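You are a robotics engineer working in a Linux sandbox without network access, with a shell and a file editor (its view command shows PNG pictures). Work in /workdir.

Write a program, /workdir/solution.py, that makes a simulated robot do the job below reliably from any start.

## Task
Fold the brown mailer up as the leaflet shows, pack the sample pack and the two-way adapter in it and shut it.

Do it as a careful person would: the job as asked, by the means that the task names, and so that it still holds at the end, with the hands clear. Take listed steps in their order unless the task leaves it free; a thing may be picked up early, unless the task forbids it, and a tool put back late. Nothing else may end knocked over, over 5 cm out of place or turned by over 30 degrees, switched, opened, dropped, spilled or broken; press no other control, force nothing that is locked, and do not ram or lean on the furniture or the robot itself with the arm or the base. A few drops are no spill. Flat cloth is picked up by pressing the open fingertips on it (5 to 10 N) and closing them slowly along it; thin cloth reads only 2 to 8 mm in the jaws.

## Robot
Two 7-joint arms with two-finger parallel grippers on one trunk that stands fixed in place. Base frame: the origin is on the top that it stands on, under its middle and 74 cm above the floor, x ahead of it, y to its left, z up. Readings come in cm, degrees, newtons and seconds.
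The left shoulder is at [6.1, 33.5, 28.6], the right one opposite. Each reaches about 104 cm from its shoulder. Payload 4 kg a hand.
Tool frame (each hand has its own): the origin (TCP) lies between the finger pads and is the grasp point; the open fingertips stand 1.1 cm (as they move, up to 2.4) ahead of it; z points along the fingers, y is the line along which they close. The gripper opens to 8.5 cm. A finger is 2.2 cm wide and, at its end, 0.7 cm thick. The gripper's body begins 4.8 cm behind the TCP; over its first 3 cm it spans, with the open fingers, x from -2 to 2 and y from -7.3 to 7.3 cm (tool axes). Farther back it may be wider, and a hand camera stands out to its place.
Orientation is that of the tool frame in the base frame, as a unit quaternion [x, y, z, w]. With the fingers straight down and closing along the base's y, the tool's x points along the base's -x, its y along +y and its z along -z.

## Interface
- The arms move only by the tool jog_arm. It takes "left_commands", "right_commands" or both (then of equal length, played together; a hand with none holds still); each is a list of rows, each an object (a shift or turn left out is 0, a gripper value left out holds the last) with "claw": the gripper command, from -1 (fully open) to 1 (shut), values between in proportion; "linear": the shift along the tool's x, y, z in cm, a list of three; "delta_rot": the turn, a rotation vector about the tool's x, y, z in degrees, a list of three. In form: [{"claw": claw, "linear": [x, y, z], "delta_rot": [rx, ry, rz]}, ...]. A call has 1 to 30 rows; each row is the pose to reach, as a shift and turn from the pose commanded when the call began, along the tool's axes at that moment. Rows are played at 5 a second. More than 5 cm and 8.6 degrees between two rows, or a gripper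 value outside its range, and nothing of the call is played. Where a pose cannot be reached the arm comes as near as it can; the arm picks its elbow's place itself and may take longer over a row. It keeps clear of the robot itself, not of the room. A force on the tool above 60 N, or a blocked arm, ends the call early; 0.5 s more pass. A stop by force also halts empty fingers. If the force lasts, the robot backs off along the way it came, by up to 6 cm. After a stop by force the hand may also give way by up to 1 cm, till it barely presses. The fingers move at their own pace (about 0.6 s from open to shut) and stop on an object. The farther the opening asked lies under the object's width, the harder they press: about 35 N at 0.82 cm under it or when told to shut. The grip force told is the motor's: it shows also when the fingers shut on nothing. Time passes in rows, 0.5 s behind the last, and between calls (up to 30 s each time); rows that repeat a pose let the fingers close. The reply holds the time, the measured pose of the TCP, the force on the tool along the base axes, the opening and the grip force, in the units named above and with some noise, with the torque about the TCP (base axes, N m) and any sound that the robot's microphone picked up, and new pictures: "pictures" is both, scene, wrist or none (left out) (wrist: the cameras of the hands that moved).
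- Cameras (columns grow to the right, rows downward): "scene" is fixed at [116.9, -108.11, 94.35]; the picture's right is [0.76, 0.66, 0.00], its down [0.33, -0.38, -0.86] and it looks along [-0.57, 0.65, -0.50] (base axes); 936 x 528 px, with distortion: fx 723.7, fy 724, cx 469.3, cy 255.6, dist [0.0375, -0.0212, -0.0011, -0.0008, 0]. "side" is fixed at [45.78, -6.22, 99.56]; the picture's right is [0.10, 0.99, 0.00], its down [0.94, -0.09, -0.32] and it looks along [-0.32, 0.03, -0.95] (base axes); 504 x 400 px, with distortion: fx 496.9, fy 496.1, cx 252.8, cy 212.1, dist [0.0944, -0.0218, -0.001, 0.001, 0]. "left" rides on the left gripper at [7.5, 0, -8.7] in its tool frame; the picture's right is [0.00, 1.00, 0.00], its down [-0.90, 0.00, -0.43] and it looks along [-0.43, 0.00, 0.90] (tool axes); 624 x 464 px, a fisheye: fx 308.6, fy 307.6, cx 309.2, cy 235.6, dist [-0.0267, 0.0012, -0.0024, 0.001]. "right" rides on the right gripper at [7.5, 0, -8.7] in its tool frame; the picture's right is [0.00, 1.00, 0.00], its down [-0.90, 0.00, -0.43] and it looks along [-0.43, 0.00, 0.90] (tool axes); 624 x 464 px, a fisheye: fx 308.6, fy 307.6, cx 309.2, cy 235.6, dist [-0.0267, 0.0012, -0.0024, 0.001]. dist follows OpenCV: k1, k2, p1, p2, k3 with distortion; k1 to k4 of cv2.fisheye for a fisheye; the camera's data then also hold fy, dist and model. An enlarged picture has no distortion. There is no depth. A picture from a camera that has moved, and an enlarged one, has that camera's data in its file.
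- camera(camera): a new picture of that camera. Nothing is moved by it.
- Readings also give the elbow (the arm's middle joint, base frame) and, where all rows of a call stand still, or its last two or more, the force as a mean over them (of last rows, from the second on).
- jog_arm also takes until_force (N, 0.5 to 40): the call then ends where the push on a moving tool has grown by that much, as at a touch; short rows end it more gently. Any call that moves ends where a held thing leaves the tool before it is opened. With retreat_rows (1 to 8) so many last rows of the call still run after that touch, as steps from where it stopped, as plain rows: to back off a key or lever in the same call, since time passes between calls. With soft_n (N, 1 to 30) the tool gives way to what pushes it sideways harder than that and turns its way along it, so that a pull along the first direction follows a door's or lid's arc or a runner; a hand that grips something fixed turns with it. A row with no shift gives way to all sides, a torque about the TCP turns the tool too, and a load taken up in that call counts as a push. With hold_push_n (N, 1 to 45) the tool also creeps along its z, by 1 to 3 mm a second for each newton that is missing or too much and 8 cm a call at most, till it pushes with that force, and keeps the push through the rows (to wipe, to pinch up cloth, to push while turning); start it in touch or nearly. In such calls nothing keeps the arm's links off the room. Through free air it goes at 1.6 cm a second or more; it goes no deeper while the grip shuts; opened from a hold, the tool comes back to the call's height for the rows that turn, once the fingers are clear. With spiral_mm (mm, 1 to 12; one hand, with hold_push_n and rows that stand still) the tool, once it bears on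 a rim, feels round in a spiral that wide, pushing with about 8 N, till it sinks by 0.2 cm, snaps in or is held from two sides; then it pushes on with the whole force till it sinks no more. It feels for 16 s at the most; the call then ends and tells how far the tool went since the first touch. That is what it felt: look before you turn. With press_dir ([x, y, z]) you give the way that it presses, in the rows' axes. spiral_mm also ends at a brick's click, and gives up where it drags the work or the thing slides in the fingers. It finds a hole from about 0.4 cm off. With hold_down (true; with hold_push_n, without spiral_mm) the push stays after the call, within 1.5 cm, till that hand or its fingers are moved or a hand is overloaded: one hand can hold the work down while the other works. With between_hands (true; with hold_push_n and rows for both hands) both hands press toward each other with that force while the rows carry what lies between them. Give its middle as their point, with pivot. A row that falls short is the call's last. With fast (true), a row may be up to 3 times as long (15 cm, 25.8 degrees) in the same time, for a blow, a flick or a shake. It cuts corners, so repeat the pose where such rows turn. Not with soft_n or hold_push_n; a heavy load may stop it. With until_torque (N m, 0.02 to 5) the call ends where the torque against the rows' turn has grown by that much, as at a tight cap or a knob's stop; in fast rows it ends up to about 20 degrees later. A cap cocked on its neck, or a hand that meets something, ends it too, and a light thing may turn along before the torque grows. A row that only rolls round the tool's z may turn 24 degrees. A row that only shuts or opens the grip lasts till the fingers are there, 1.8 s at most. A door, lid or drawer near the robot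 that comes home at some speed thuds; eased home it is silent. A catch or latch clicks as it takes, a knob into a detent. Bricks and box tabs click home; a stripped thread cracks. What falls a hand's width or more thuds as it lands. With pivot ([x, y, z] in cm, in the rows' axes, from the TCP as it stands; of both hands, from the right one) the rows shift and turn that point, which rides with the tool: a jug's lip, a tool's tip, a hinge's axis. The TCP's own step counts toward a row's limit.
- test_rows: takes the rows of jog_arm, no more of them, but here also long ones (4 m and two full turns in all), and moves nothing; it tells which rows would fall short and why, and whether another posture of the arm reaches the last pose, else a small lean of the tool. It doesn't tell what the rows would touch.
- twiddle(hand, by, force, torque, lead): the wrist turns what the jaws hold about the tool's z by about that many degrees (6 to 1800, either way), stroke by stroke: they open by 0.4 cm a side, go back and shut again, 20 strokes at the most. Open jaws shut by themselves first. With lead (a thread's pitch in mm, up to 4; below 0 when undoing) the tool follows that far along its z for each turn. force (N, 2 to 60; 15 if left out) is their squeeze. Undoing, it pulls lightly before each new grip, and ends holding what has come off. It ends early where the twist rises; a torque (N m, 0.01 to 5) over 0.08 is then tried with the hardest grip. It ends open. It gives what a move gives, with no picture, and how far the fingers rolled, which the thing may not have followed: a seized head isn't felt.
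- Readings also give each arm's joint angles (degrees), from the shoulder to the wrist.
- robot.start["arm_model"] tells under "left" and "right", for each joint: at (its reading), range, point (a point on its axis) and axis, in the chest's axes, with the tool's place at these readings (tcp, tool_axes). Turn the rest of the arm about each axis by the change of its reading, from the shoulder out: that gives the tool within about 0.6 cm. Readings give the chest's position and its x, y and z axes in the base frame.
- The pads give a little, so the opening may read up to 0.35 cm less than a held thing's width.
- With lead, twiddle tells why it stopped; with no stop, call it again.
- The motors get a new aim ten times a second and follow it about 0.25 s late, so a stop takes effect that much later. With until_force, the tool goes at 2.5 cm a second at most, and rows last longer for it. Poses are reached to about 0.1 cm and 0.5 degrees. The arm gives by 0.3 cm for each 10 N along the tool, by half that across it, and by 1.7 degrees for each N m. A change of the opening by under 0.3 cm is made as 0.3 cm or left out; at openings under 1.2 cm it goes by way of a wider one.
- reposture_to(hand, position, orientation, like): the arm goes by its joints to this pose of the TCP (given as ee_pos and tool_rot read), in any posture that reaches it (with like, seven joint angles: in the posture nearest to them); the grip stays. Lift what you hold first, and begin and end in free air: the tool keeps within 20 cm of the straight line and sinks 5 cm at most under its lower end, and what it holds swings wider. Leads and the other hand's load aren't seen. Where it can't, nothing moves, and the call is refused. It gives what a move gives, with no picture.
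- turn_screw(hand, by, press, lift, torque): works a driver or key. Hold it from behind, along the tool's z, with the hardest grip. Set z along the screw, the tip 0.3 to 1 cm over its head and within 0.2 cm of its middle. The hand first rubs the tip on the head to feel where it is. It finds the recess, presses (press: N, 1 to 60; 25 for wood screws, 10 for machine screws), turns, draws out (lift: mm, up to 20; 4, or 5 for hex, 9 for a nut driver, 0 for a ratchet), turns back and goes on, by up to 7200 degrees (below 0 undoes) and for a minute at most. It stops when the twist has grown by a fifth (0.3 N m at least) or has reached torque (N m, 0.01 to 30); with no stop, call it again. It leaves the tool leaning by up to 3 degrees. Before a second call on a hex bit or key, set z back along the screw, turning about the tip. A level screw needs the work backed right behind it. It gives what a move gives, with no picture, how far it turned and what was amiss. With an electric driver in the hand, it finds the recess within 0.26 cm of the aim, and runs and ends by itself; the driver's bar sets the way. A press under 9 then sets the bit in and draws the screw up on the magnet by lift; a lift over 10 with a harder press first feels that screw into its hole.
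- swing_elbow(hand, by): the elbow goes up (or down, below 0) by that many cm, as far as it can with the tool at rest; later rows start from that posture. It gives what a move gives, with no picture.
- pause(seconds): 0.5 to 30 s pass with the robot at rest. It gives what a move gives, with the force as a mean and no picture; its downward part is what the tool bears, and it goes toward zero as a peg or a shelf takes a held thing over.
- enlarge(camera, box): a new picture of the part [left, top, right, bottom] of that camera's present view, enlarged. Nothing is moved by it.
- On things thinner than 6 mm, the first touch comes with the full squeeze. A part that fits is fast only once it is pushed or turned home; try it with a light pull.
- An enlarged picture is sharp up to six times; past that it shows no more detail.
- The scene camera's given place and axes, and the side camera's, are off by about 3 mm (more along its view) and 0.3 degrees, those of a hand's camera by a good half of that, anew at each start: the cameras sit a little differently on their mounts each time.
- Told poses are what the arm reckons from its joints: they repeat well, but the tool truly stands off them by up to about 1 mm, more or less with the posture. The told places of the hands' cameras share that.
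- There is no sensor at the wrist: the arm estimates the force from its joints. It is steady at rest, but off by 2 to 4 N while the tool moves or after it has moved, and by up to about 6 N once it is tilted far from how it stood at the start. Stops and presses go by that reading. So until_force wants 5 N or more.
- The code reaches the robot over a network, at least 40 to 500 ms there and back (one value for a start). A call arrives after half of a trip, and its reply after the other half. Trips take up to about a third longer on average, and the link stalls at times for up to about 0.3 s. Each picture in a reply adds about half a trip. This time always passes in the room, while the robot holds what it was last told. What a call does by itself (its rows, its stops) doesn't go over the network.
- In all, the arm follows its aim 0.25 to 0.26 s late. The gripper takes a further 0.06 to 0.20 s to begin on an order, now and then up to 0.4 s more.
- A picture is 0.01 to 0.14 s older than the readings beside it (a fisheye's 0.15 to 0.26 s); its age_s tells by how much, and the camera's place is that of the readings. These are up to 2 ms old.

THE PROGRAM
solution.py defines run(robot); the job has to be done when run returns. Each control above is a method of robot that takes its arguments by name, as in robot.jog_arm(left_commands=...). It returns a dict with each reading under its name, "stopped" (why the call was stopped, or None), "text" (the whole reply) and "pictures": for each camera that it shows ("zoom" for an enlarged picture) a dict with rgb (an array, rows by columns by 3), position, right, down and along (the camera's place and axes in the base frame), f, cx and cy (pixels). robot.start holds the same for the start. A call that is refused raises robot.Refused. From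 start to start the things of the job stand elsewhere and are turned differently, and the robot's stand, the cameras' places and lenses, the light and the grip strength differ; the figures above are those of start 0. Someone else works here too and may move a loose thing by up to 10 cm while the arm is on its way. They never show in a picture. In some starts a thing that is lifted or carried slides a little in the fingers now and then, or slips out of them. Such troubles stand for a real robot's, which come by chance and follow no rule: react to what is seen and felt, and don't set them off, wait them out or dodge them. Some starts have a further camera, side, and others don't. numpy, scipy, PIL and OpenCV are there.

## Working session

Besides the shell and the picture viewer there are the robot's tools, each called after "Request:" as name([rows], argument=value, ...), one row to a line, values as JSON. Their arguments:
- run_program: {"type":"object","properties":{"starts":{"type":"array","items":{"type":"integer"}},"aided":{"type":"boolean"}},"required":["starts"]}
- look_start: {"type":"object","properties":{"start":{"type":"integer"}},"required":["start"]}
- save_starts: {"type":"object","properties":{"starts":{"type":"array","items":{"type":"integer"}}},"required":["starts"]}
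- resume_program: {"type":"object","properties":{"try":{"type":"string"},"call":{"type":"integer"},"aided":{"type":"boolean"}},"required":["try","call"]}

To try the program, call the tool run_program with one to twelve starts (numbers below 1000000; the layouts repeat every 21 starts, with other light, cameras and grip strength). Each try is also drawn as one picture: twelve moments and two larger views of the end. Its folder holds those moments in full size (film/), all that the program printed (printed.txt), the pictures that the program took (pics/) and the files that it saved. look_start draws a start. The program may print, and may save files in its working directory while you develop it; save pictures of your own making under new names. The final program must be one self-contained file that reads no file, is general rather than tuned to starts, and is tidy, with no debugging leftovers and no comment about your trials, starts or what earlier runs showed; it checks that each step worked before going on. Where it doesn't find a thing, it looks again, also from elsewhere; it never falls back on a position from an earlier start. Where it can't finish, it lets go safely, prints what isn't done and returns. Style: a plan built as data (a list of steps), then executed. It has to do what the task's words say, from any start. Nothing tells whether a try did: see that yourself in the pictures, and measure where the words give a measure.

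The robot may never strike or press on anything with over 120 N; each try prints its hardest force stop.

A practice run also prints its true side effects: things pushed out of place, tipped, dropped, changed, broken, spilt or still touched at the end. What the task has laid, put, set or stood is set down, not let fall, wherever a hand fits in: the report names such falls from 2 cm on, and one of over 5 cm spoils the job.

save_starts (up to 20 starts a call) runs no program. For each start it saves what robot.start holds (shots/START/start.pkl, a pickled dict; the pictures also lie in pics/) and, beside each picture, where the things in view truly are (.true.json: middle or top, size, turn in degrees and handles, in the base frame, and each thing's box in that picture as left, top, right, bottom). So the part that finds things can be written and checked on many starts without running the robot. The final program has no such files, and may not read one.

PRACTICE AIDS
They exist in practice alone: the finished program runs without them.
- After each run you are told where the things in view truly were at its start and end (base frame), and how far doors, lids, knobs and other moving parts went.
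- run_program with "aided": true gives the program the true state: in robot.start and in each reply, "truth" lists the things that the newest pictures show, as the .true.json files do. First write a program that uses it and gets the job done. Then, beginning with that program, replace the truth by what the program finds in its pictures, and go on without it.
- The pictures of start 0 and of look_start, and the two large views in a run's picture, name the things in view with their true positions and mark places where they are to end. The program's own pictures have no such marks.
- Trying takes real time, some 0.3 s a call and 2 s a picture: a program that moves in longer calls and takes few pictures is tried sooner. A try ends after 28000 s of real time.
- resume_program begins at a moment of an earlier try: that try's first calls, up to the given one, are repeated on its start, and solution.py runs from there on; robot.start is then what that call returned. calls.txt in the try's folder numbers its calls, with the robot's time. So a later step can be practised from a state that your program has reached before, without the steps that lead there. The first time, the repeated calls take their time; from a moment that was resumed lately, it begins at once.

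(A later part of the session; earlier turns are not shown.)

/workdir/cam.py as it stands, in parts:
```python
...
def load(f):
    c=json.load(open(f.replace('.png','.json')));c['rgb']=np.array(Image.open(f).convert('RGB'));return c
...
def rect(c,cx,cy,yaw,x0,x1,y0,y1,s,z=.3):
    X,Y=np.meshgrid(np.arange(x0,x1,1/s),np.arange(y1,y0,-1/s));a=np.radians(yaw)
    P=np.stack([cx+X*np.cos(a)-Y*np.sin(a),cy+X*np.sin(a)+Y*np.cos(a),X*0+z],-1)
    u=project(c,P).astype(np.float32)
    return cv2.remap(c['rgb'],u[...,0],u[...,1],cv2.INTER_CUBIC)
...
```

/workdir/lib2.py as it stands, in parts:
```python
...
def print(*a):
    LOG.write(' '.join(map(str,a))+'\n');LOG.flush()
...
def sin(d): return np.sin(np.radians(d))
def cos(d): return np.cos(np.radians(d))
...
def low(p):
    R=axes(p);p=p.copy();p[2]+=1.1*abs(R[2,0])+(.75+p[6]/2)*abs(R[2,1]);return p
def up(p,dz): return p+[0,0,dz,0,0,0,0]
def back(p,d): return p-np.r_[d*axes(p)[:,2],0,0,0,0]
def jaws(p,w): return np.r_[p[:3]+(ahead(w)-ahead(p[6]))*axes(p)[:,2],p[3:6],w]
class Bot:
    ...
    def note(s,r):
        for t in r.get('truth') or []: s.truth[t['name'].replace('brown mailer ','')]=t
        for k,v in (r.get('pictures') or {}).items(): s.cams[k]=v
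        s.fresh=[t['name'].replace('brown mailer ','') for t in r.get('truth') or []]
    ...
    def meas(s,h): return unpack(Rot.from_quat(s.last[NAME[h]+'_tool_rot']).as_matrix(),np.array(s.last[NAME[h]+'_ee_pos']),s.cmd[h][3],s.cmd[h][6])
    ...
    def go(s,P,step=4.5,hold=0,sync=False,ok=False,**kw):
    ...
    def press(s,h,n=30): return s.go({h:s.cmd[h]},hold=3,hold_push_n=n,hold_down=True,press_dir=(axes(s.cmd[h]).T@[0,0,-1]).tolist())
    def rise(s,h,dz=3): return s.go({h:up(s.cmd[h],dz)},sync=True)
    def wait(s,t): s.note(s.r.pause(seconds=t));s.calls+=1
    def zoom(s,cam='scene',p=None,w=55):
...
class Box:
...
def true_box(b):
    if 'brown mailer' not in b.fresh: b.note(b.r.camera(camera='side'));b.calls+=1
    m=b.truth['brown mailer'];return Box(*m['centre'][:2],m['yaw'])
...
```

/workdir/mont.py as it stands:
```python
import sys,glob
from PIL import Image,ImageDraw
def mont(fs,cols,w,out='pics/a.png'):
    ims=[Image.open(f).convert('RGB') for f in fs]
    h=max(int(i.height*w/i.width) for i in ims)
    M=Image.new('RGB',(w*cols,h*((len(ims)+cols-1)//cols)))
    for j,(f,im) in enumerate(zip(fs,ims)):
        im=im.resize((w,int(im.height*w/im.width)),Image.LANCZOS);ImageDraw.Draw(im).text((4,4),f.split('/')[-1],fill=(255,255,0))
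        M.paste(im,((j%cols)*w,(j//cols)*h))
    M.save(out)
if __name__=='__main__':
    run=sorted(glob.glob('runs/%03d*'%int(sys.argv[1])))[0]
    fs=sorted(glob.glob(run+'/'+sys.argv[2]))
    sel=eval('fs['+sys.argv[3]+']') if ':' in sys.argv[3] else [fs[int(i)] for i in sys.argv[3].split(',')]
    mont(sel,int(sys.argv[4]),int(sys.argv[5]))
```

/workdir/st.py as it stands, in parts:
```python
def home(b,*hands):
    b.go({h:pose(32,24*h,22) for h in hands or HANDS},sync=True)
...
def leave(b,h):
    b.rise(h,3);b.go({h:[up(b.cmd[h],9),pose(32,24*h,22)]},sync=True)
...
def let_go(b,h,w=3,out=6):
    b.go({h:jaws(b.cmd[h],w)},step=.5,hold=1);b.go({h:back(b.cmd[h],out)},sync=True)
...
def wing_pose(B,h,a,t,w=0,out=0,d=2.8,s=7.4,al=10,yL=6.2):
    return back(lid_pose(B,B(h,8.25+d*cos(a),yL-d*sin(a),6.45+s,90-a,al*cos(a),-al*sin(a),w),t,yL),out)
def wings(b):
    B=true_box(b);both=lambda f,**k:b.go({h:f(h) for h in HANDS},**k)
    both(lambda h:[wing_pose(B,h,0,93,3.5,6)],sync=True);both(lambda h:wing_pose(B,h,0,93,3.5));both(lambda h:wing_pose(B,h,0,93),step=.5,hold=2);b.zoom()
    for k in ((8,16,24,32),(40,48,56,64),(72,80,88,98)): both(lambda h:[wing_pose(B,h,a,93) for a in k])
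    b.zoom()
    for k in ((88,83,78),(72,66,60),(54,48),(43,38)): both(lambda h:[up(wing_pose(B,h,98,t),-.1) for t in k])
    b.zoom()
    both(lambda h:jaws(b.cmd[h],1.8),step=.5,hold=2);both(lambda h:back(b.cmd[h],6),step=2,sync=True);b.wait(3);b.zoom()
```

View /workdir/pics/a.png

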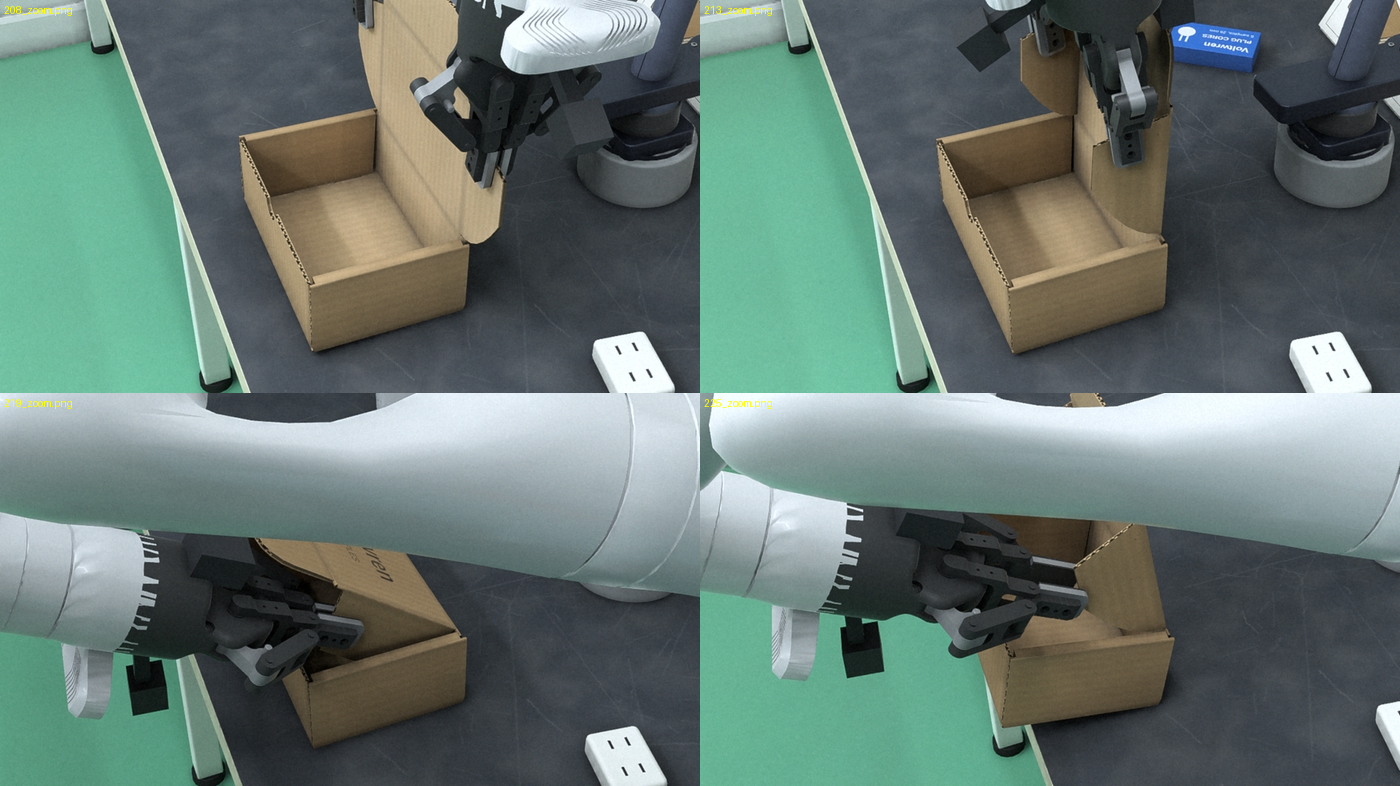

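```bash
cd /workdir; python3 - <<'E'
import pickle
s=pickle.load(open('shots/13/start.pkl','rb'))
for j in s['arm_model']['left']['joints'] if 'joints' in s['arm_model']['left'] else s['arm_model']['left'].items(): print(j)
s=open('st.py').read()
a=s.index("    both(lambda h:jaws(b.cmd[h],1.8)")
s=s[:a]+"""def drop_wing(b,B,h):
    b.go({h:wing_pose(B,h,90,38)},step=.5);b.go({h:jaws(b.cmd[h],2.6)},step=.5,hold=2);b.go({h:[back(b.cmd[h],5),back(b.cmd[h],7)+B(h,6,0,3)-B(h,0,0,0)]},step=2,sync=True)
def on_lid(B,h,t,s=5.5,X=3,off=0):
    return low(B(h,X,6-s*cos(t)+.15*sin(t)+.75,6.45+s*sin(t)+.15*cos(t)+off,90,0,0))
def tuck_pose(B,h,t,f,w=0,out=0,d=3.2):
    return B(h,5+out,6-11.43*cos(t)-d*cos(t-f),6.45+11.43*sin(t)+d*sin(t-f),f-t,90,0,w)
def on_tuck(B,h,t,f,d=3.2,off=0):
    o=.15+off
    return B(h,0,6-11.43*cos(t)-d*cos(t-f)+o*sin(t-f)-1.1*cos(12),6.45+11.43*sin(t)+d*sin(t-f)+o*cos(t-f)-1.1*sin(12),0,0,-12)
def lid_down(b,B,h):
    drop_wing(b,B,h);b.go({h:[B(h,18,-5,24,45),on_lid(B,h,38,off=10),on_lid(B,h,38,off=1)]},sync=True);b.go({h:on_lid(B,h,38)},step=.5)
    drop_wing(b,B,-h);b.zoom()
    b.go({h:[on_lid(B,h,t) for t in (30,22,14,7,0,-1)]},hold=10);b.go({h:[on_lid(B,h,t) for t in (7,14,22,30,37,43)]});b.zoom()
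def bend_tuck(b,B,h):
    b.go({h:[tuck_pose(B,h,43,0,4,12)]},sync=True);b.go({h:tuck_pose(B,h,43,0,4)},step=2);b.go({h:tuck_pose(B,h,43,0)},step=.5,hold=2);b.zoom()
    for k in ((8,16,24,32),(40,50,60,70),(80,90,98)): b.go({h:[tuck_pose(B,h,43,f) for f in k]},hold=1)
    b.zoom();b.go({h:[tuck_pose(B,h,43,f) for f in (90,80,70,60,52)]});let_go(b,h,3,9);b.zoom()
"""
open('st.py','w').write(s)
E
cat > m.py <<'E'
def run(robot):
    b=Bot(robot);b.cmd[1][6]=0;b.cmd[-1][6]=0;b.cmd[-1]=b.meas(-1);b.cmd[1]=b.meas(1);B=Box(27,0,90)
    lid_down(b,B,1);bend_tuck(b,true_box(b),-1)
E
cat lib2.py st.py m.py > solution.py; tail -8 runs/034*/calls.txt
```

```text
('at', [-3.35, 22.88, -40.24, 95.95, 15.85, 66.98, 139.1])
('range', [[-175.0, 175.0], [-126.0, 126.0], [-175.0, 175.0], [2.0, 145.0], [-175.0, 175.0], [-117.0, 117.0], [-175.0, 175.0]])
('point', [[6.0, 33.0, -12.83], [5.97, 33.54, 0.0], [14.1, 34.65, 19.39], [21.91, 34.62, 38.93], [36.06, 21.55, 30.95], [43.42, 15.15, 26.81], [43.41, 15.13, 10.06]])
('axis', [[0.0, 0.0, -1.0], [-0.0584, 0.9983, 0.0], [0.3882, 0.0227, 0.9213], [0.5496, 0.7968, -0.2512], [0.6956, -0.6029, -0.3907], [0.655, 0.7556, 0.0002], [0.0004, 0.0, -1.0]])
('slides', [False, False, False, False, False, False, False])
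('tcp', [43.42, 15.13, -4.14])
('tool_axes', [[-1.0, 0.0003, -0.0004], [0.0003, 1.0, 0.0], [0.0004, 0.0, -1.0]])
176 296.9 s jog_arm
177 297.0 s enlarge
178 297.1 s camera
179 298.8 s jog_arm
180 300.2 s jog_arm
181 303.8 s pause
182 303.9 s enlarge
183 304.1 s camera
```

Request:
resume_program(try="034_start13", call=178, aided=true)

```text
start 13: the program ran to its end; ended at 341 s after 30 calls; force stops 0; side effects: none; picture: runs/035_start13/film.png
truly, at the start (base frame, cm): brown mailer middle [23.5, -3.8, 0.2], turned 87.0 degrees; sample pack middle [0.7, -21.6, 1.0], turned -39.0 degrees; brown mailer inside top [23.1, -3.8, 0.3], turned 87.0 degrees; two-way adapter middle [13.0, 21.1, 1.0], turned 81.0 degrees; brown mailer right front ear middle [32.9, 7.3, 0.2], turned to -0.0 degrees (shut 90.0, open 0.0); brown mailer left front ear middle [31.8, -15.9, 0.2], turned to -0.0 degrees (shut 90.0, open 0.0); brown mailer right inner wall middle [24.4, 15.6, 0.2], turned to 0.0 degrees (shut 90.0, open 0.0); brown mailer right wall top middle [24.3, 12.1, 0.2], turned to 0.0 degrees (shut 90.0, open 0.0); brown mailer right outer wall middle [24.1, 8.7, 0.2], turned to -0.0 degrees (shut 90.0, open 0.0); brown mailer front wall middle [32.5, -4.3, 0.2], turned to 0.0 degrees (shut 90.0, open 0.0); brown mailer left inner wall middle [22.5, -23.2, 0.2], turned to 0.0 degrees (shut 90.0, open 0.0); brown mailer left wall top middle [22.7, -19.8, 0.2], turned to 0.0 degrees (shut 90.0, open 0.0); brown mailer left outer wall middle [22.8, -16.3, 0.2], turned to -0.0 degrees (shut 90.0, open 0.0); brown mailer right back ear middle [15.1, 8.2, 0.2], turned to 0.0 degrees (shut 90.0, open 0.0); brown mailer back wall middle [14.4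, -3.4, 0.2], turned to -0.0 degrees (shut 90.0, open 0.0); brown mailer left back ear middle [14.0, -15.0, 0.2], turned to 0.0 degrees (shut 90.0, open 0.0)
truly, at the end (base frame, cm): brown mailer middle [25.9, -0.1, 0.2], turned 89.0 degrees; sample pack middle [0.7, -21.6, 1.0], turned -39.0 degrees; brown mailer inside top [25.5, -0.1, 0.3], turned 89.0 degrees; two-way adapter middle [13.0, 21.1, 1.0], turned 81.0 degrees; brown mailer lid middle [25.6, -0.1, 8.3], turned to 69.9 degrees (shut 90.0, open 0.0); brown mailer right lid wing middle [26.6, 8.1, 6.1], turned to 88.6 degrees (shut 90.0, open 0.0); brown mailer right wall top middle [26.1, 8.9, 6.5], turned to 81.6 degrees (shut 90.0, open 0.0); brown mailer tuck flap middle [33.7, -0.3, 11.1], turned to 0.0 degrees (shut 90.0, open 0.0); brown mailer back wall middle [20.1, 0.0, 3.3], turned to 91.1 degrees (shut 90.0, open 0.0); brown mailer right inner wall middle [26.1, 8.5, 3.5], turned to 97.7 degrees (shut 90.0, open 0.0); brown mailer right outer wall middle [26.1, 9.2, 3.3], turned to 89.6 degrees (shut 90.0, open 0.0); brown mailer left wall top middle [25.8, -9.1, 6.5], turned to 87.9 degrees (shut 90.0, open 0.0); brown mailer right front ear middle [29.4, 8.8, 3.2], turned to 89.5 degrees (shut 90.0, open 0.0); brown mailer left lid wing middle [26.3, -8.4, 6.1], turned to 88.6 degrees (shut 90.0, open 0.0); brown mailer front wall middle [31.9, -0.2, 3.3], turned to 89.5 degrees (shut 90.0, open 0.0); brown mailer left front ear middle [29.1, -9.2, 3.2], turned to 89.5 degrees (shut 90.0, open 0.0)
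truly, parts that move: brown mailer right front ear turns from 90 (shut) to 0 (open) degrees: -0 at the start, -0 to 89.5 on the way, 89.5 at the end; brown mailer left front ear turns from 90 (shut) to 0 (open) degrees: -0 at the start, -0 to 89.5 on the way, 89.5 at the end; brown mailer right inner wall turns from 90 (shut) to 0 (open) degrees: 0 at the start, 0 to 97.9 on the way, 97.7 at the end; brown mailer right wall top turns from 90 (shut) to 0 (open) degrees: 0 at the start, 0 to 81.6 on the way, 81.6 at the end; brown mailer right outer wall turns from 90 (shut) to 0 (open) degrees: -0 at the start, -0 to 89.6 on the way, 89.6 at the end; brown mailer front wall turns from 90 (shut) to 0 (open) degrees: 0 at the start, 0 to 89.5 on the way, 89.5 at the end; brown mailer left inner wall turns from 90 (shut) to 0 (open) degrees: 0 at the start, 0 to 91.9 on the way, 91.5 at the end; brown mailer left wall top turns from 90 (shut) to 0 (open) degrees: 0 at the start, 0 to 88.6 on the way, 87.9 at the end
```

```bash
cd /workdir; cat runs/035*/log.txt; python3 mont.py 35 'pics/*zoom.png' 0: 3 520
```

```text
#1 t298 drop_wing L e(0.0 -0.0 0.0) F(-2 -2 4) w0.3 b@[26.4, 0.0, 0.2] 90/0 lfe=90 liw=91 llW=98 low=90 lwt=88 l=51 rfe=90 riw=98 rlW=89 row=90 rwt=82 s@[0.7, -21.6, 1.0] -39/0 t@[13.0, 21.1, 1.0] 81/0
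#3 t302 drop_wing bw=91 fw=89 lbe=90
#6 t310 drop_wing R e(0.0 -0.0 0.0) F(-3 0 1) w0.3 llW=90
#7 t311 drop_wing llW=88
#8 t313 drop_wing rbe=90
  Z#10 bw=91 fw=89 llW=88 lwt=88 l=50 rbe=90 rfe=90 riw=98 rlW=88 row=90 rwt=82
#12 t318 lid_down l=87
#13 t320 lid_down l=63
  Z#14 bw=91 fw=90 llW=88 lwt=88 l=63 rbe=90 rfe=90 riw=98 rlW=88 row=90 rwt=82
#16 t325 bend_tuck  the right upper arm leant on something, up to 20 N stops so far: 1 stopped in row 19 (right hand): the arm was blocked (upper arm on something outside); the commanded pose is now the measured one
#17 t327 bend_tuck  stops so far: 1
#18 t329 bend_tuck  stops so far: 1
  Z#19 bw=91 fw=90 llW=88 lwt=88 l=63 rbe=90 rfe=90 riw=98 rlW=88 row=90 rwt=82
#21 t331 bend_tuck  stops so far: 1
#22 t333 bend_tuck l=66 stops so far: 1
#23 t335 bend_tuck b@[25.9, -0.1, 0.2] 89/0 l=69 stops so far: 1
  Z#24 bw=91 fw=90 lfe=90 liw=91 llW=89 low=90 lwt=88 l=69 riw=98 rlW=89 rwt=82
#26 t337 bend_tuck  stops so far: 1
#27 t339 let_go  stops so far: 1
#28 t340 let_go  stops so far: 1
  Z#29 bw=91 fw=90 llW=89 lwt=88 l=70 rbe=90 rfe=90 riw=98 rlW=89 row=90 rwt=82
```

View /workdir/pics/a.png

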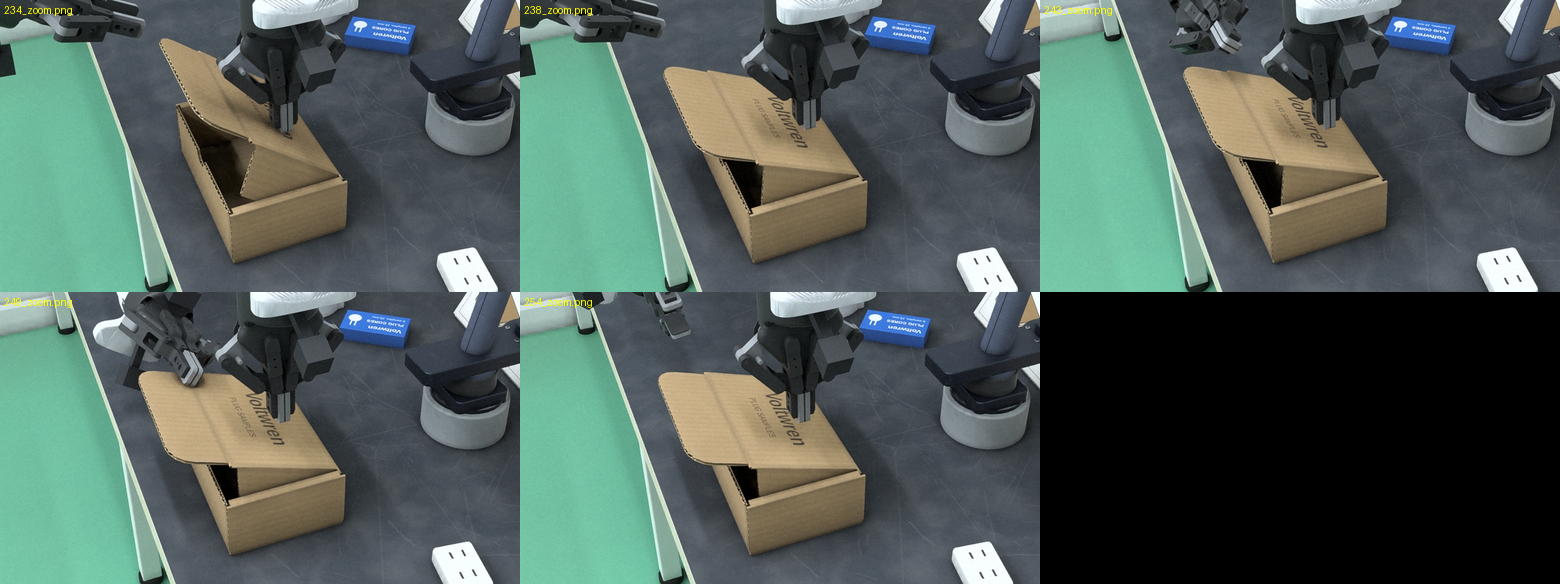

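```bash
cd /workdir; ls runs/035*/pics; python3 mont.py 35 'pics/*side.png' 2:4 2 600; cp pics/a.png pics/b.png
```

```text
223_side.json
223_side.png
233_scene.json
233_scene.png
234_zoom.json
234_zoom.png
235_side.json
235_side.png
238_zoom.json
238_zoom.png
239_side.json
239_side.png
243_zoom.json
243_zoom.png
244_side.json
244_side.png
249_zoom.json
249_zoom.png
250_side.json
250_side.png
254_zoom.json
254_zoom.png
255_side.json
255_side.png
```

View /workdir/pics/b.png

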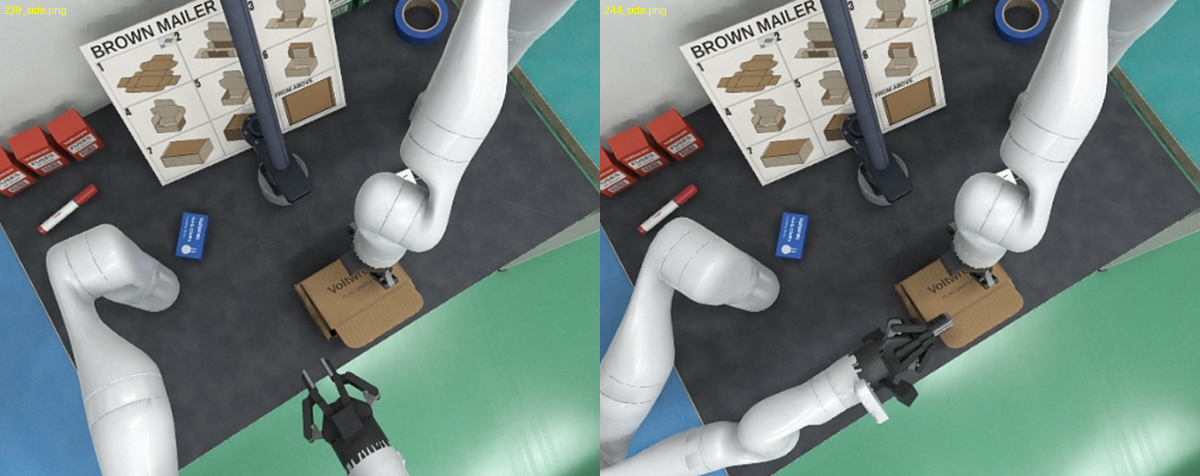

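```bash
cd /workdir; python3 - <<'E'
s=open('st.py').read()
a=s.index("def tuck_pose");b=s.index("def lid_down");s=s[:a]+"""def on_tuck(B,h,t,e,d=3.3,off=0):
    o=.15+off
    return B(h,0,5.85-11.43*cos(t)-d*cos(e)+o*sin(e)-1.1*cos(12),6.45+11.43*sin(t)+d*sin(e)+o*cos(e)-1.1*sin(12),0,0,-12)
"""+s[b:]
a=s.index("def bend_tuck");s=s[:a]+"""def anchor(b,B,h):
    p=B(h,9.95,2.5,6.8,90,10);b.go({h:[up(p,16)+B(h,4,-4,0)-B(h,0,0,0),up(p,10),p]},sync=True);b.press(h,30)
def tuck_in(b,B,h):
    b.go({h:[up(b.cmd[h],8),on_tuck(B,h,36,36,off=3)]},sync=True);b.go({h:[on_tuck(B,h,t,t,off=t/20) for t in (30,20,10,3)]})
    for k in [[(.7,0),(1,-10),(1.8,-22)],[(2.7,-34),(3.8,-45)],[(5.4,-55),(7.5,-62)],[(11,-66),(16,-67)],[(22,-67),(28,-67)],[(32,-70),(34,-77),(34,-84)],[(29,-85),(24,-84),(20,-84)]]:
        b.go({h:[on_tuck(B,h,*t) for t in k]},step=.6)
        if k[0][0] in(5.4,32,29): b.zoom()
    b.go({h:[on_tuck(B,h,20,-84,off=1.2),up(on_tuck(B,h,20,-84,off=1.2),7)]},step=2);b.zoom()
def shut(b,B,h):
    P=lambda z:B(h,0,-3.5,z,0,0,-5)
    b.go({h:[P(14),P(10)]},sync=True);b.go({h:P(6.8)},step=.6);b.press(h,15);b.rise(h,6);b.wait(3);b.zoom()
"""
open('st.py','w').write(s)
E
cat > m.py <<'E'
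def run(robot):
    b=Bot(robot);b.cmd[1][6]=0;b.cmd[-1][6]=2.6;b.cmd[-1]=b.meas(-1);b.cmd[1]=b.meas(1);B=true_box(b)
    anchor(b,B,-1);tuck_in(b,B,1);shut(b,B,1);leave(b,-1);home(b,1);b.wait(10);b.zoom()
E
cat lib2.py st.py m.py > solution.py; sed -n 189,195p runs/035*/calls.txt
```

```text
189 313.8 s camera
190 317.6 s jog_arm
191 319.5 s jog_arm
192 319.6 s enlarge
193 319.7 s camera
194 325.0 s jog_arm
195 327.0 s jog_arm
```

Request:
resume_program(try="035_start13", call=193, aided=true)

```text
start 13: the program ran to its end; ended at 371 s after 34 calls; force stops 0; side effects: none; picture: runs/036_start13/film.png
truly, at the start (base frame, cm): brown mailer middle [23.5, -3.8, 0.2], turned 87.0 degrees; sample pack middle [0.7, -21.6, 1.0], turned -39.0 degrees; brown mailer inside top [23.1, -3.8, 0.3], turned 87.0 degrees; two-way adapter middle [13.0, 21.1, 1.0], turned 81.0 degrees; brown mailer right front ear middle [32.9, 7.3, 0.2], turned to -0.0 degrees (shut 90.0, open 0.0); brown mailer left front ear middle [31.8, -15.9, 0.2], turned to -0.0 degrees (shut 90.0, open 0.0); brown mailer right inner wall middle [24.4, 15.6, 0.2], turned to 0.0 degrees (shut 90.0, open 0.0); brown mailer right wall top middle [24.3, 12.1, 0.2], turned to 0.0 degrees (shut 90.0, open 0.0); brown mailer right outer wall middle [24.1, 8.7, 0.2], turned to -0.0 degrees (shut 90.0, open 0.0); brown mailer front wall middle [32.5, -4.3, 0.2], turned to 0.0 degrees (shut 90.0, open 0.0); brown mailer left inner wall middle [22.5, -23.2, 0.2], turned to 0.0 degrees (shut 90.0, open 0.0); brown mailer left wall top middle [22.7, -19.8, 0.2], turned to 0.0 degrees (shut 90.0, open 0.0); brown mailer left outer wall middle [22.8, -16.3, 0.2], turned to -0.0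 degrees (shut 90.0, open 0.0); brown mailer right back ear middle [15.1, 8.2, 0.2], turned to 0.0 degrees (shut 90.0, open 0.0); brown mailer back wall middle [14.4, -3.4, 0.2], turned to -0.0 degrees (shut 90.0, open 0.0); brown mailer left back ear middle [14.0, -15.0, 0.2], turned to 0.0 degrees (shut 90.0, open 0.0)
truly, at the end (base frame, cm): brown mailer middle [26.5, -0.1, 0.2], turned 91.0 degrees; sample pack middle [0.7, -21.6, 1.0], turned -39.0 degrees; two-way adapter middle [13.0, 21.1, 1.0], turned 81.0 degrees; brown mailer left wall top middle [26.6, -9.1, 6.5], turned to 89.3 degrees (shut 90.0, open 0.0); brown mailer right wall top middle [26.4, 9.0, 6.5], turned to 81.7 degrees (shut 90.0, open 0.0); brown mailer left lid wing middle [27.0, -8.3, 5.7], turned to 87.9 degrees (shut 90.0, open 0.0); brown mailer right lid wing middle [26.9, 8.2, 5.7], turned to 88.7 degrees (shut 90.0, open 0.0); brown mailer left outer wall middle [26.6, -9.4, 3.3], turned to 89.6 degrees (shut 90.0, open 0.0); brown mailer right outer wall middle [26.4, 9.3, 3.3], turned to 89.6 degrees (shut 90.0, open 0.0); brown mailer left inner wall middle [26.6, -8.7, 3.4], turned to 91.1 degrees (shut 90.0, open 0.0); brown mailer right inner wall middle [26.4, 8.6, 3.5], turned to 97.6 degrees (shut 90.0, open 0.0); brown mailer tuck flap middle [34.6, 0.0, 9.5], turned to 11.2 degrees (shut 90.0, open 0.0); brown mailer lid middle [26.3, -0.1, 7.9], turned to 74.2 degrees (shut 90.0, open 0.0); brown mailer front wall middle [32.3, 0.0, 3.3], turned to 90.7 degrees (shut 90.0, open 0.0); brown mailer back wall middle [20.6, -0.1, 3.3], turned to 91.2 degrees (shut 90.0, open 0.0)
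truly, parts that move: brown mailer right front ear turns from 90 (shut) to 0 (open) degrees: -0 at the start, -0 to -0 on the way, -0 at the end; brown mailer left front ear turns from 90 (shut) to 0 (open) degrees: -0 at the start, -0 to -0 on the way, -0 at the end; brown mailer right inner wall turns from 90 (shut) to 0 (open) degrees: 0 at the start, 0 to 97.7 on the way, 97.6 at the end; brown mailer right wall top turns from 90 (shut) to 0 (open) degrees: 0 at the start, 0 to 81.7 on the way, 81.7 at the end; brown mailer right outer wall turns from 90 (shut) to 0 (open) degrees: -0 at the start, -0 to 89.6 on the way, 89.6 at the end; brown mailer front wall turns from 90 (shut) to 0 (open) degrees: 0 at the start, 0 to 91.2 on the way, 90.7 at the end; brown mailer left inner wall turns from 90 (shut) to 0 (open) degrees: 0 at the start, 0 to 91.4 on the way, 91.1 at the end; brown mailer left wall top turns from 90 (shut) to 0 (open) degrees: 0 at the start, 0 to 89.3 on the way, 89.3 at the end
```

```bash
cd /workdir; cat runs/036*/log.txt; python3 mont.py 36 'pics/*zoom.png' 0: 3 520
```

```text
#1 t325 anchor bw=91 b@[26.5, -0.1, 0.2] 90/0 fw=90 liw=91 llW=88 low=90 lwt=88 l=63 riw=98 rlW=88 row=90 rwt=82 s@[0.7, -21.6, 1.0] -39/0 t@[13.0, 21.1, 1.0] 81/0
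#4 t332 tuck_in l=86 tf=4
#5 t333 tuck_in L e(0.1 0.0 0.3) F(0 0 8) w0.0 l=88 tf=14
#6 t334 tuck_in L e(0.5 0.0 0.4) F(6 -1 6) w0.0 tf=30
#7 t335 tuck_in L e(0.8 0.1 0.3) F(11 -0 4) w0.0 fw=91 tf=35
  Z#9 bw=91 fw=91 liw=91 llW=88 low=90 lwt=89 l=87 riw=98 rlW=89 row=90 rwt=82 tf=35
#11 t337 tuck_in tf=16
#12 t338 tuck_in l=81
  Z#14 bw=91 fw=91 liw=91 llW=88 low=90 lwt=89 l=81 riw=98 rlW=89 row=90 rwt=82 tf=16
#16 t342 tuck_in l=86
  Z#17 bw=91 fw=91 liw=91 llW=88 low=90 lwt=89 l=86 riw=98 rlW=89 row=90 rwt=82 tf=16
#19 t344 tuck_in l=75
  Z#20 bw=91 fw=91 liw=91 llW=88 low=90 lwt=89 l=75 riw=98 rlW=89 row=90 rwt=82 tf=16
#23 t347 shut l=88
#24 t349 press tf=11
#25 t350 rise l=74
  Z#27 bw=91 fw=91 liw=91 llW=88 low=90 lwt=89 l=74 riw=98 rlW=89 row=90 rwt=82 tf=11
  Z#33 bw=91 fw=91 liw=91 llW=88 low=90 lwt=89 l=74 riw=98 rlW=89 row=90 rwt=82 tf=11
```

View /workdir/pics/a.png

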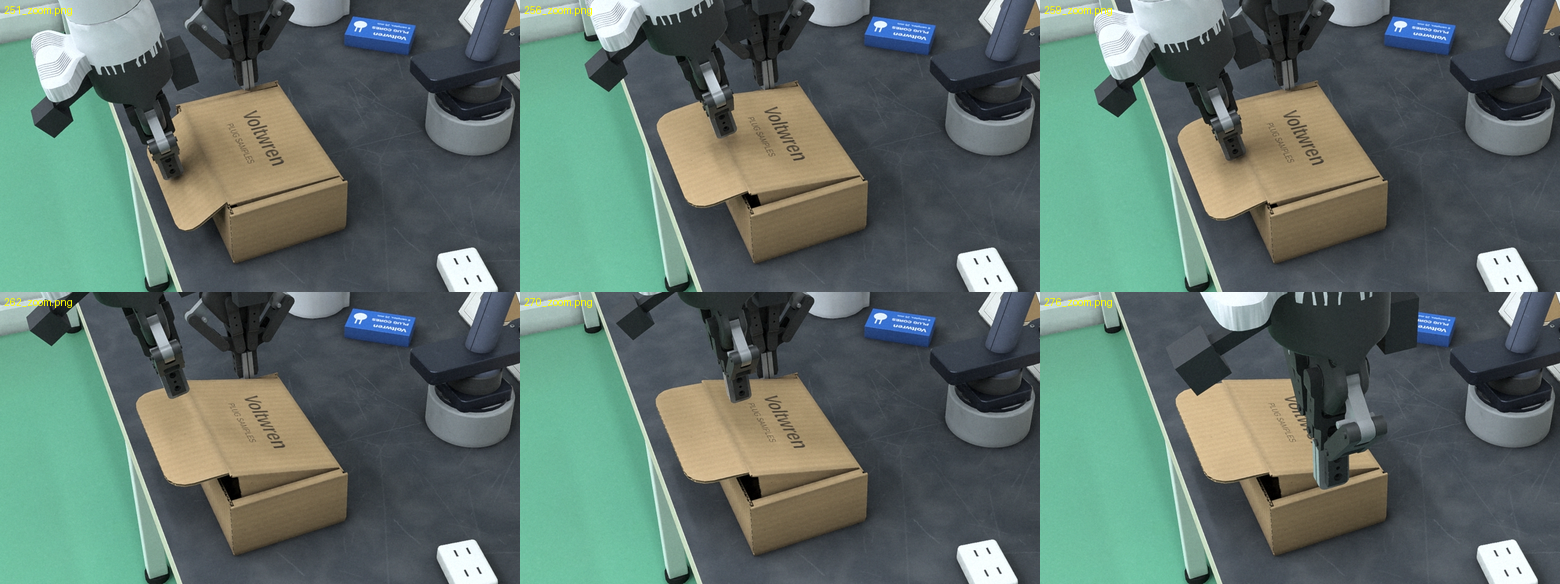

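```bash
cd /workdir; python3 - <<'E'
s=open('st.py').read()
a=s.index("def tuck_in");b=s.index("def shut");s=s[:a]+"""def heel(B,h,f,z,lean=12): return B(h,0,-f-1.1*cos(lean),6.45+z-1.1*sin(lean),0,0,-lean)
def break_tuck(b,B,h):
    for k in [(0,8,16,24),(32,40,48),(55,61)]: b.go({h:[heel(B,h,6.05+(4.4-a/150)*cos(a),.2-(4.4-a/150)*sin(a)) for a in k]},step=.6,hold=1)
    b.go({h:[heel(B,h,10,-2.5),heel(B,h,13,-.3)]},step=1,hold=2);b.zoom()
def fold_tuck(b,B,h):
    for k in [(10,-.3),(8.5,0),(7,.6),(5.5,.8),(3.6,.8)]: b.go({h:heel(B,h,*k)},step=.6)
    b.wait(2);b.zoom();b.go({h:heel(B,h,12,.8)},step=1);b.zoom()
def tuck_in(b,B,h):
    b.go({h:[heel(B,h,13,13),on_tuck(B,h,50,-8,off=2)]},sync=True);b.go({h:[on_tuck(B,h,t,t-58) for t in (50,44,38,33)]},step=1)
    for k in [[(33,-35),(33,-45),(33,-55)],[(33,-65),(34,-75),(34,-86)],[(29,-87),(24,-86),(20,-85)]]:
        b.go({h:[on_tuck(B,h,*t) for t in k]},step=.6)
        if k[0][1]<-60: b.zoom()
    b.go({h:[on_tuck(B,h,20,-84,off=1.2),up(on_tuck(B,h,20,-84,off=1.2),7)]},step=2);b.zoom()
"""+s[b:]
open('st.py','w').write(s)
E
cat > m.py <<'E'
def run(robot):
    b=Bot(robot);b.cmd[1][6]=0;b.cmd[-1][6]=0;b.cmd[-1]=b.meas(-1);b.cmd[1]=b.meas(1);B=true_box(b)
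    break_tuck(b,B,1);fold_tuck(b,B,1);tuck_in(b,B,1);shut(b,B,1);leave(b,-1);b.wait(10);b.zoom()
E
cat lib2.py st.py m.py > solution.py; sed -n 194,200p runs/036*/calls.txt
```

```text
194 325.3 s jog_arm
195 326.7 s jog_arm
196 330.3 s jog_arm
197 331.7 s jog_arm
198 333.1 s jog_arm
199 334.1 s jog_arm
200 335.1 s jog_arm
```

Request:
resume_program(try="036_start13", call=198, aided=true)

```text
start 13: the program ran to its end; ended at 389 s after 42 calls; force stops 0; side effects: none; picture: runs/037_start13/film.png
truly, at the start (base frame, cm): brown mailer middle [23.5, -3.8, 0.2], turned 87.0 degrees; sample pack middle [0.7, -21.6, 1.0], turned -39.0 degrees; brown mailer inside top [23.1, -3.8, 0.3], turned 87.0 degrees; two-way adapter middle [13.0, 21.1, 1.0], turned 81.0 degrees; brown mailer right front ear middle [32.9, 7.3, 0.2], turned to -0.0 degrees (shut 90.0, open 0.0); brown mailer left front ear middle [31.8, -15.9, 0.2], turned to -0.0 degrees (shut 90.0, open 0.0); brown mailer right inner wall middle [24.4, 15.6, 0.2], turned to 0.0 degrees (shut 90.0, open 0.0); brown mailer right wall top middle [24.3, 12.1, 0.2], turned to 0.0 degrees (shut 90.0, open 0.0); brown mailer right outer wall middle [24.1, 8.7, 0.2], turned to -0.0 degrees (shut 90.0, open 0.0); brown mailer front wall middle [32.5, -4.3, 0.2], turned to 0.0 degrees (shut 90.0, open 0.0); brown mailer left inner wall middle [22.5, -23.2, 0.2], turned to 0.0 degrees (shut 90.0, open 0.0); brown mailer left wall top middle [22.7, -19.8, 0.2], turned to 0.0 degrees (shut 90.0, open 0.0); brown mailer left outer wall middle [22.8, -16.3, 0.2], turned to -0.0 degrees (shut 90.0, open 0.0); brown mailer right back ear middle [15.1, 8.2, 0.2], turned to 0.0 degrees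 (shut 90.0, open 0.0); brown mailer back wall middle [14.4, -3.4, 0.2], turned to -0.0 degrees (shut 90.0, open 0.0); brown mailer left back ear middle [14.0, -15.0, 0.2], turned to 0.0 degrees (shut 90.0, open 0.0)
truly, at the end (base frame, cm): brown mailer middle [26.5, 0.0, 0.2], turned 91.0 degrees; sample pack middle [0.7, -21.6, 1.0], turned -39.0 degrees; two-way adapter middle [13.0, 21.1, 1.0], turned 81.0 degrees; brown mailer lid middle [26.4, 0.0, 6.2], turned to 91.5 degrees (shut 90.0, open 0.0); brown mailer front wall middle [32.4, 0.0, 3.3], turned to 89.6 degrees (shut 90.0, open 0.0); brown mailer tuck flap middle [32.1, 0.0, 3.2], turned to 88.1 degrees (shut 90.0, open 0.0); brown mailer left wall top middle [26.6, -9.0, 6.5], turned to 89.3 degrees (shut 90.0, open 0.0); brown mailer right wall top middle [26.4, 9.0, 6.5], turned to 81.9 degrees (shut 90.0, open 0.0); brown mailer left lid wing middle [26.5, -8.3, 3.9], turned to 87.9 degrees (shut 90.0, open 0.0); brown mailer right lid wing middle [26.3, 8.2, 3.9], turned to 89.0 degrees (shut 90.0, open 0.0); brown mailer right inner wall middle [26.4, 8.6, 3.5], turned to 97.4 degrees (shut 90.0, open 0.0); brown mailer left inner wall middle [26.6, -8.7, 3.4], turned to 91.1 degrees (shut 90.0, open 0.0); brown mailer back wall middle [20.6, -0.1, 3.3], turned to 90.8 degrees (shut 90.0, open 0.0); brown mailer left outer wall middle [26.6, -9.4, 3.3], turned to 89.6 degrees (shut 90.0, open 0.0); brown mailer right outer wall middle [26.4, 9.3, 3.3], turned to 89.6 degrees (shut 90.0, open 0.0)
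truly, parts that move: brown mailer right front ear turns from 90 (shut) to 0 (open) degrees: -0 at the start, -0 to -0 on the way, -0 at the end; brown mailer left front ear turns from 90 (shut) to 0 (open) degrees: -0 at the start, -0 to 90 on the way, 89.5 at the end; brown mailer right inner wall turns from 90 (shut) to 0 (open) degrees: 0 at the start, 0 to 97.7 on the way, 97.4 at the end; brown mailer right wall top turns from 90 (shut) to 0 (open) degrees: 0 at the start, 0 to 81.9 on the way, 81.9 at the end; brown mailer right outer wall turns from 90 (shut) to 0 (open) degrees: -0 at the start, -0 to 89.6 on the way, 89.6 at the end; brown mailer front wall turns from 90 (shut) to 0 (open) degrees: 0 at the start, 0 to 91.3 on the way, 89.6 at the end; brown mailer left inner wall turns from 90 (shut) to 0 (open) degrees: 0 at the start, 0 to 91.3 on the way, 91.1 at the end; brown mailer left wall top turns from 90 (shut) to 0 (open) degrees: 0 at the start, 0 to 89.3 on the way, 89.3 at the end
```

```bash
cd /workdir; cat runs/037*/log.txt; python3 mont.py 37 'pics/*zoom.png' 0: 4 400
```

```text
#1 t336 break_tuck L e(0.0 0.0 -0.1) F(2 -0 6) w0.0 bw=91 b@[26.5, -0.1, 0.2] 90/0 fw=91 lfe=90 llW=88 low=90 lwt=89 l=87 riw=98 rlW=89 row=90 rwt=82 s@[0.7, -21.6, 1.0] -39/0 tf=27 t@[13.0, 21.1, 1.0] 81/0
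#2 t337 break_tuck L e(0.3 0.0 0.0) F(5 0 7) w0.0 tf=47
#3 t338 break_tuck L e(0.6 0.0 0.2) F(9 0 8) w0.0 tf=55
#4 t340 break_tuck l=73 tf=26
  Z#6 bw=91 fw=91 lfe=90 llW=88 low=90 lwt=89 l=73 riw=98 rlW=89 row=90 rwt=82 tf=26
#8 t343 fold_tuck tf=29
#9 t344 fold_tuck L e(0.3 0.0 -0.2) F(5 1 -0) w0.0 bw=87 l=68 tf=50
#10 t345 fold_tuck L e(0.2 0.0 -0.2) F(6 1 -0) w0.0 l=59 tf=71
#11 t346 fold_tuck L e(0.1 0.0 -0.2) F(5 1 1) w0.0 l=52 tf=89
#12 t348 fold_tuck l=47 tf=109
  Z#14 bw=86 fw=91 lfe=90 liw=91 llW=89 low=90 lwt=89 l=46 riw=98 rlW=88 row=90 rwt=82 tf=110
#16 t353 fold_tuck bw=89 l=50 tf=61
  Z#17 bw=89 fw=91 lfe=90 llW=89 low=90 lwt=89 l=50 riw=98 rlW=88 row=90 rwt=82 tf=61
#20 t357 tuck_in l=56
#21 t358 tuck_in tf=88
#22 t360 tuck_in L e(0.1 -0.0 0.1) F(5 -1 1) w0.0 tf=112
  Z#23 bw=89 fw=91 lfe=90 liw=91 llW=89 low=90 lwt=89 l=55 riw=98 rlW=88 row=90 rwt=82 tf=112
#25 t362 tuck_in l=67 tf=102
  Z#26 bw=89 fw=90 lfe=90 llW=89 low=90 lwt=89 l=67 riw=98 rlW=88 row=90 rwt=82 tf=102
  Z#29 bw=89 fw=90 lfe=90 liw=91 llW=89 low=90 lwt=89 l=67 riw=98 rlW=88 row=90 rwt=82 tf=102
#31 t365 shut l=74 tf=100
#32 t367 shut l=90 tf=90
#33 t369 press bw=91 l=92 tf=88
  Z#36 bw=91 fw=90 lfe=90 liw=91 llW=88 low=90 lwt=89 l=92 riw=97 rlW=89 row=90 rwt=82 tf=88
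  Z#41 bw=91 fw=90 lfe=90 liw=91 llW=88 low=90 lwt=89 l=92 riw=97 rlW=89 row=90 rwt=82 tf=88
```

View /workdir/pics/a.png

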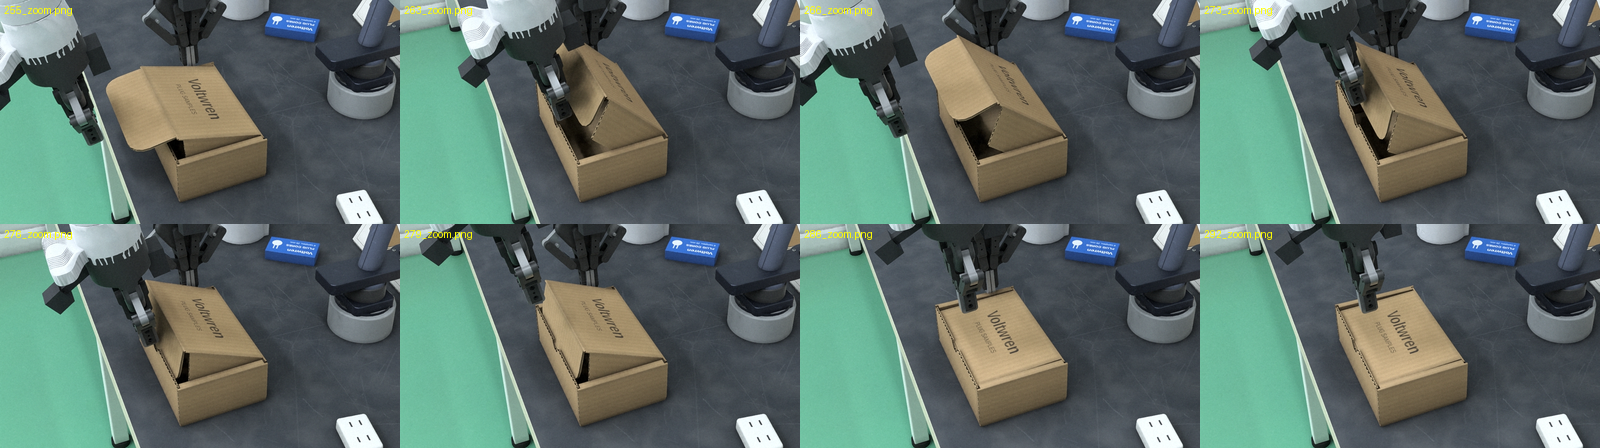

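```bash
cd /workdir
cp st.py st_037.py
```

```text
(no output)
```

```bash
cd /workdir; cat > lay.py <<'E'
import sys,pickle,json,glob,numpy as np,cv2
from cam import *
half=[(0,-12.2),(9,-12.2),(9,-12.03),(11.95,-11.75),(14.4,-10.4),(14.4,-6.2),(15.63,-6.1),(22.45,-5.45),(22.45,5.45),(15.63,6.1),(14.4,6.2),(14.4,10.4),(11.95,11.75),(9,12.03),(8.3,12.43),(10.67,13.4),(13.6,17.4),(13.6,21.1),(8.3,23.05),(7.75,23.63),(7.75,28),(6.4,29.35)]
O=np.array(half+[(-x,y) for x,y in half[::-1]])
def place(P,x,y,a):
    a=np.radians(a);return P@np.array([[np.cos(a),np.sin(a)],[-np.sin(a),np.cos(a)]])+[x,y]
ims=[];s=3
for n in map(int,sys.argv[1].split(',')):
    d=pickle.load(open(f'shots/{n}/start.pkl','rb'));T={}
    for f in glob.glob(f'shots/{n}/pics/*.true.json'):
        j=json.load(open(f))
        for t in (j if isinstance(j,list) else j['things']): T[t['name']]=t
    c=d['pictures']['scene'];im=rect(c,0,0,0,-35,65,-65,65,s,0).copy()
    px=lambda P:np.c_[(P[:,0]+35)*s,(65-P[:,1])*s].astype(np.int32)
    m=T['brown mailer'];cv2.polylines(im,[px(place(O,*m['centre'][:2],m['yaw']))],True,(255,255,0))
    cv2.polylines(im,[px(place(O,35,0,90))],True,(0,255,255))
    for k,(a,b) in (('sample pack',(4.5,2.5)),('two-way adapter',(3.6,2))):
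        if k in T: cv2.polylines(im,[px(place(np.array([(a,b),(-a,b),(-a,-b),(a,-b)]),*T[k]['centre'][:2],T[k]['yaw']))],True,(255,0,255))
    for p,r in (((0,0),4.5),((6,33),4.6),((6,-33),4.6)): cv2.circle(im,tuple(px(np.array([p]))[0].tolist()),int(r*s),(255,0,0))
    cv2.putText(im,str(n)+(' S' if 'side' in d['pictures'] else ''),(5,20),0,.7,(255,255,0),2);ims.append(im)
while len(ims)%5: ims.append(ims[0]*0)
cv2.imwrite('pics/a.png',np.vstack([np.hstack(ims[i:i+5]) for i in range(0,len(ims),5)])[...,::-1])
E
python3 lay.py 0,1,2,3,4,5,6,7,8,9; cp pics/a.png pics/b.png; python3 lay.py 10,11,12,13,14,15,16,17,18,19
```

```text
(no output)
```

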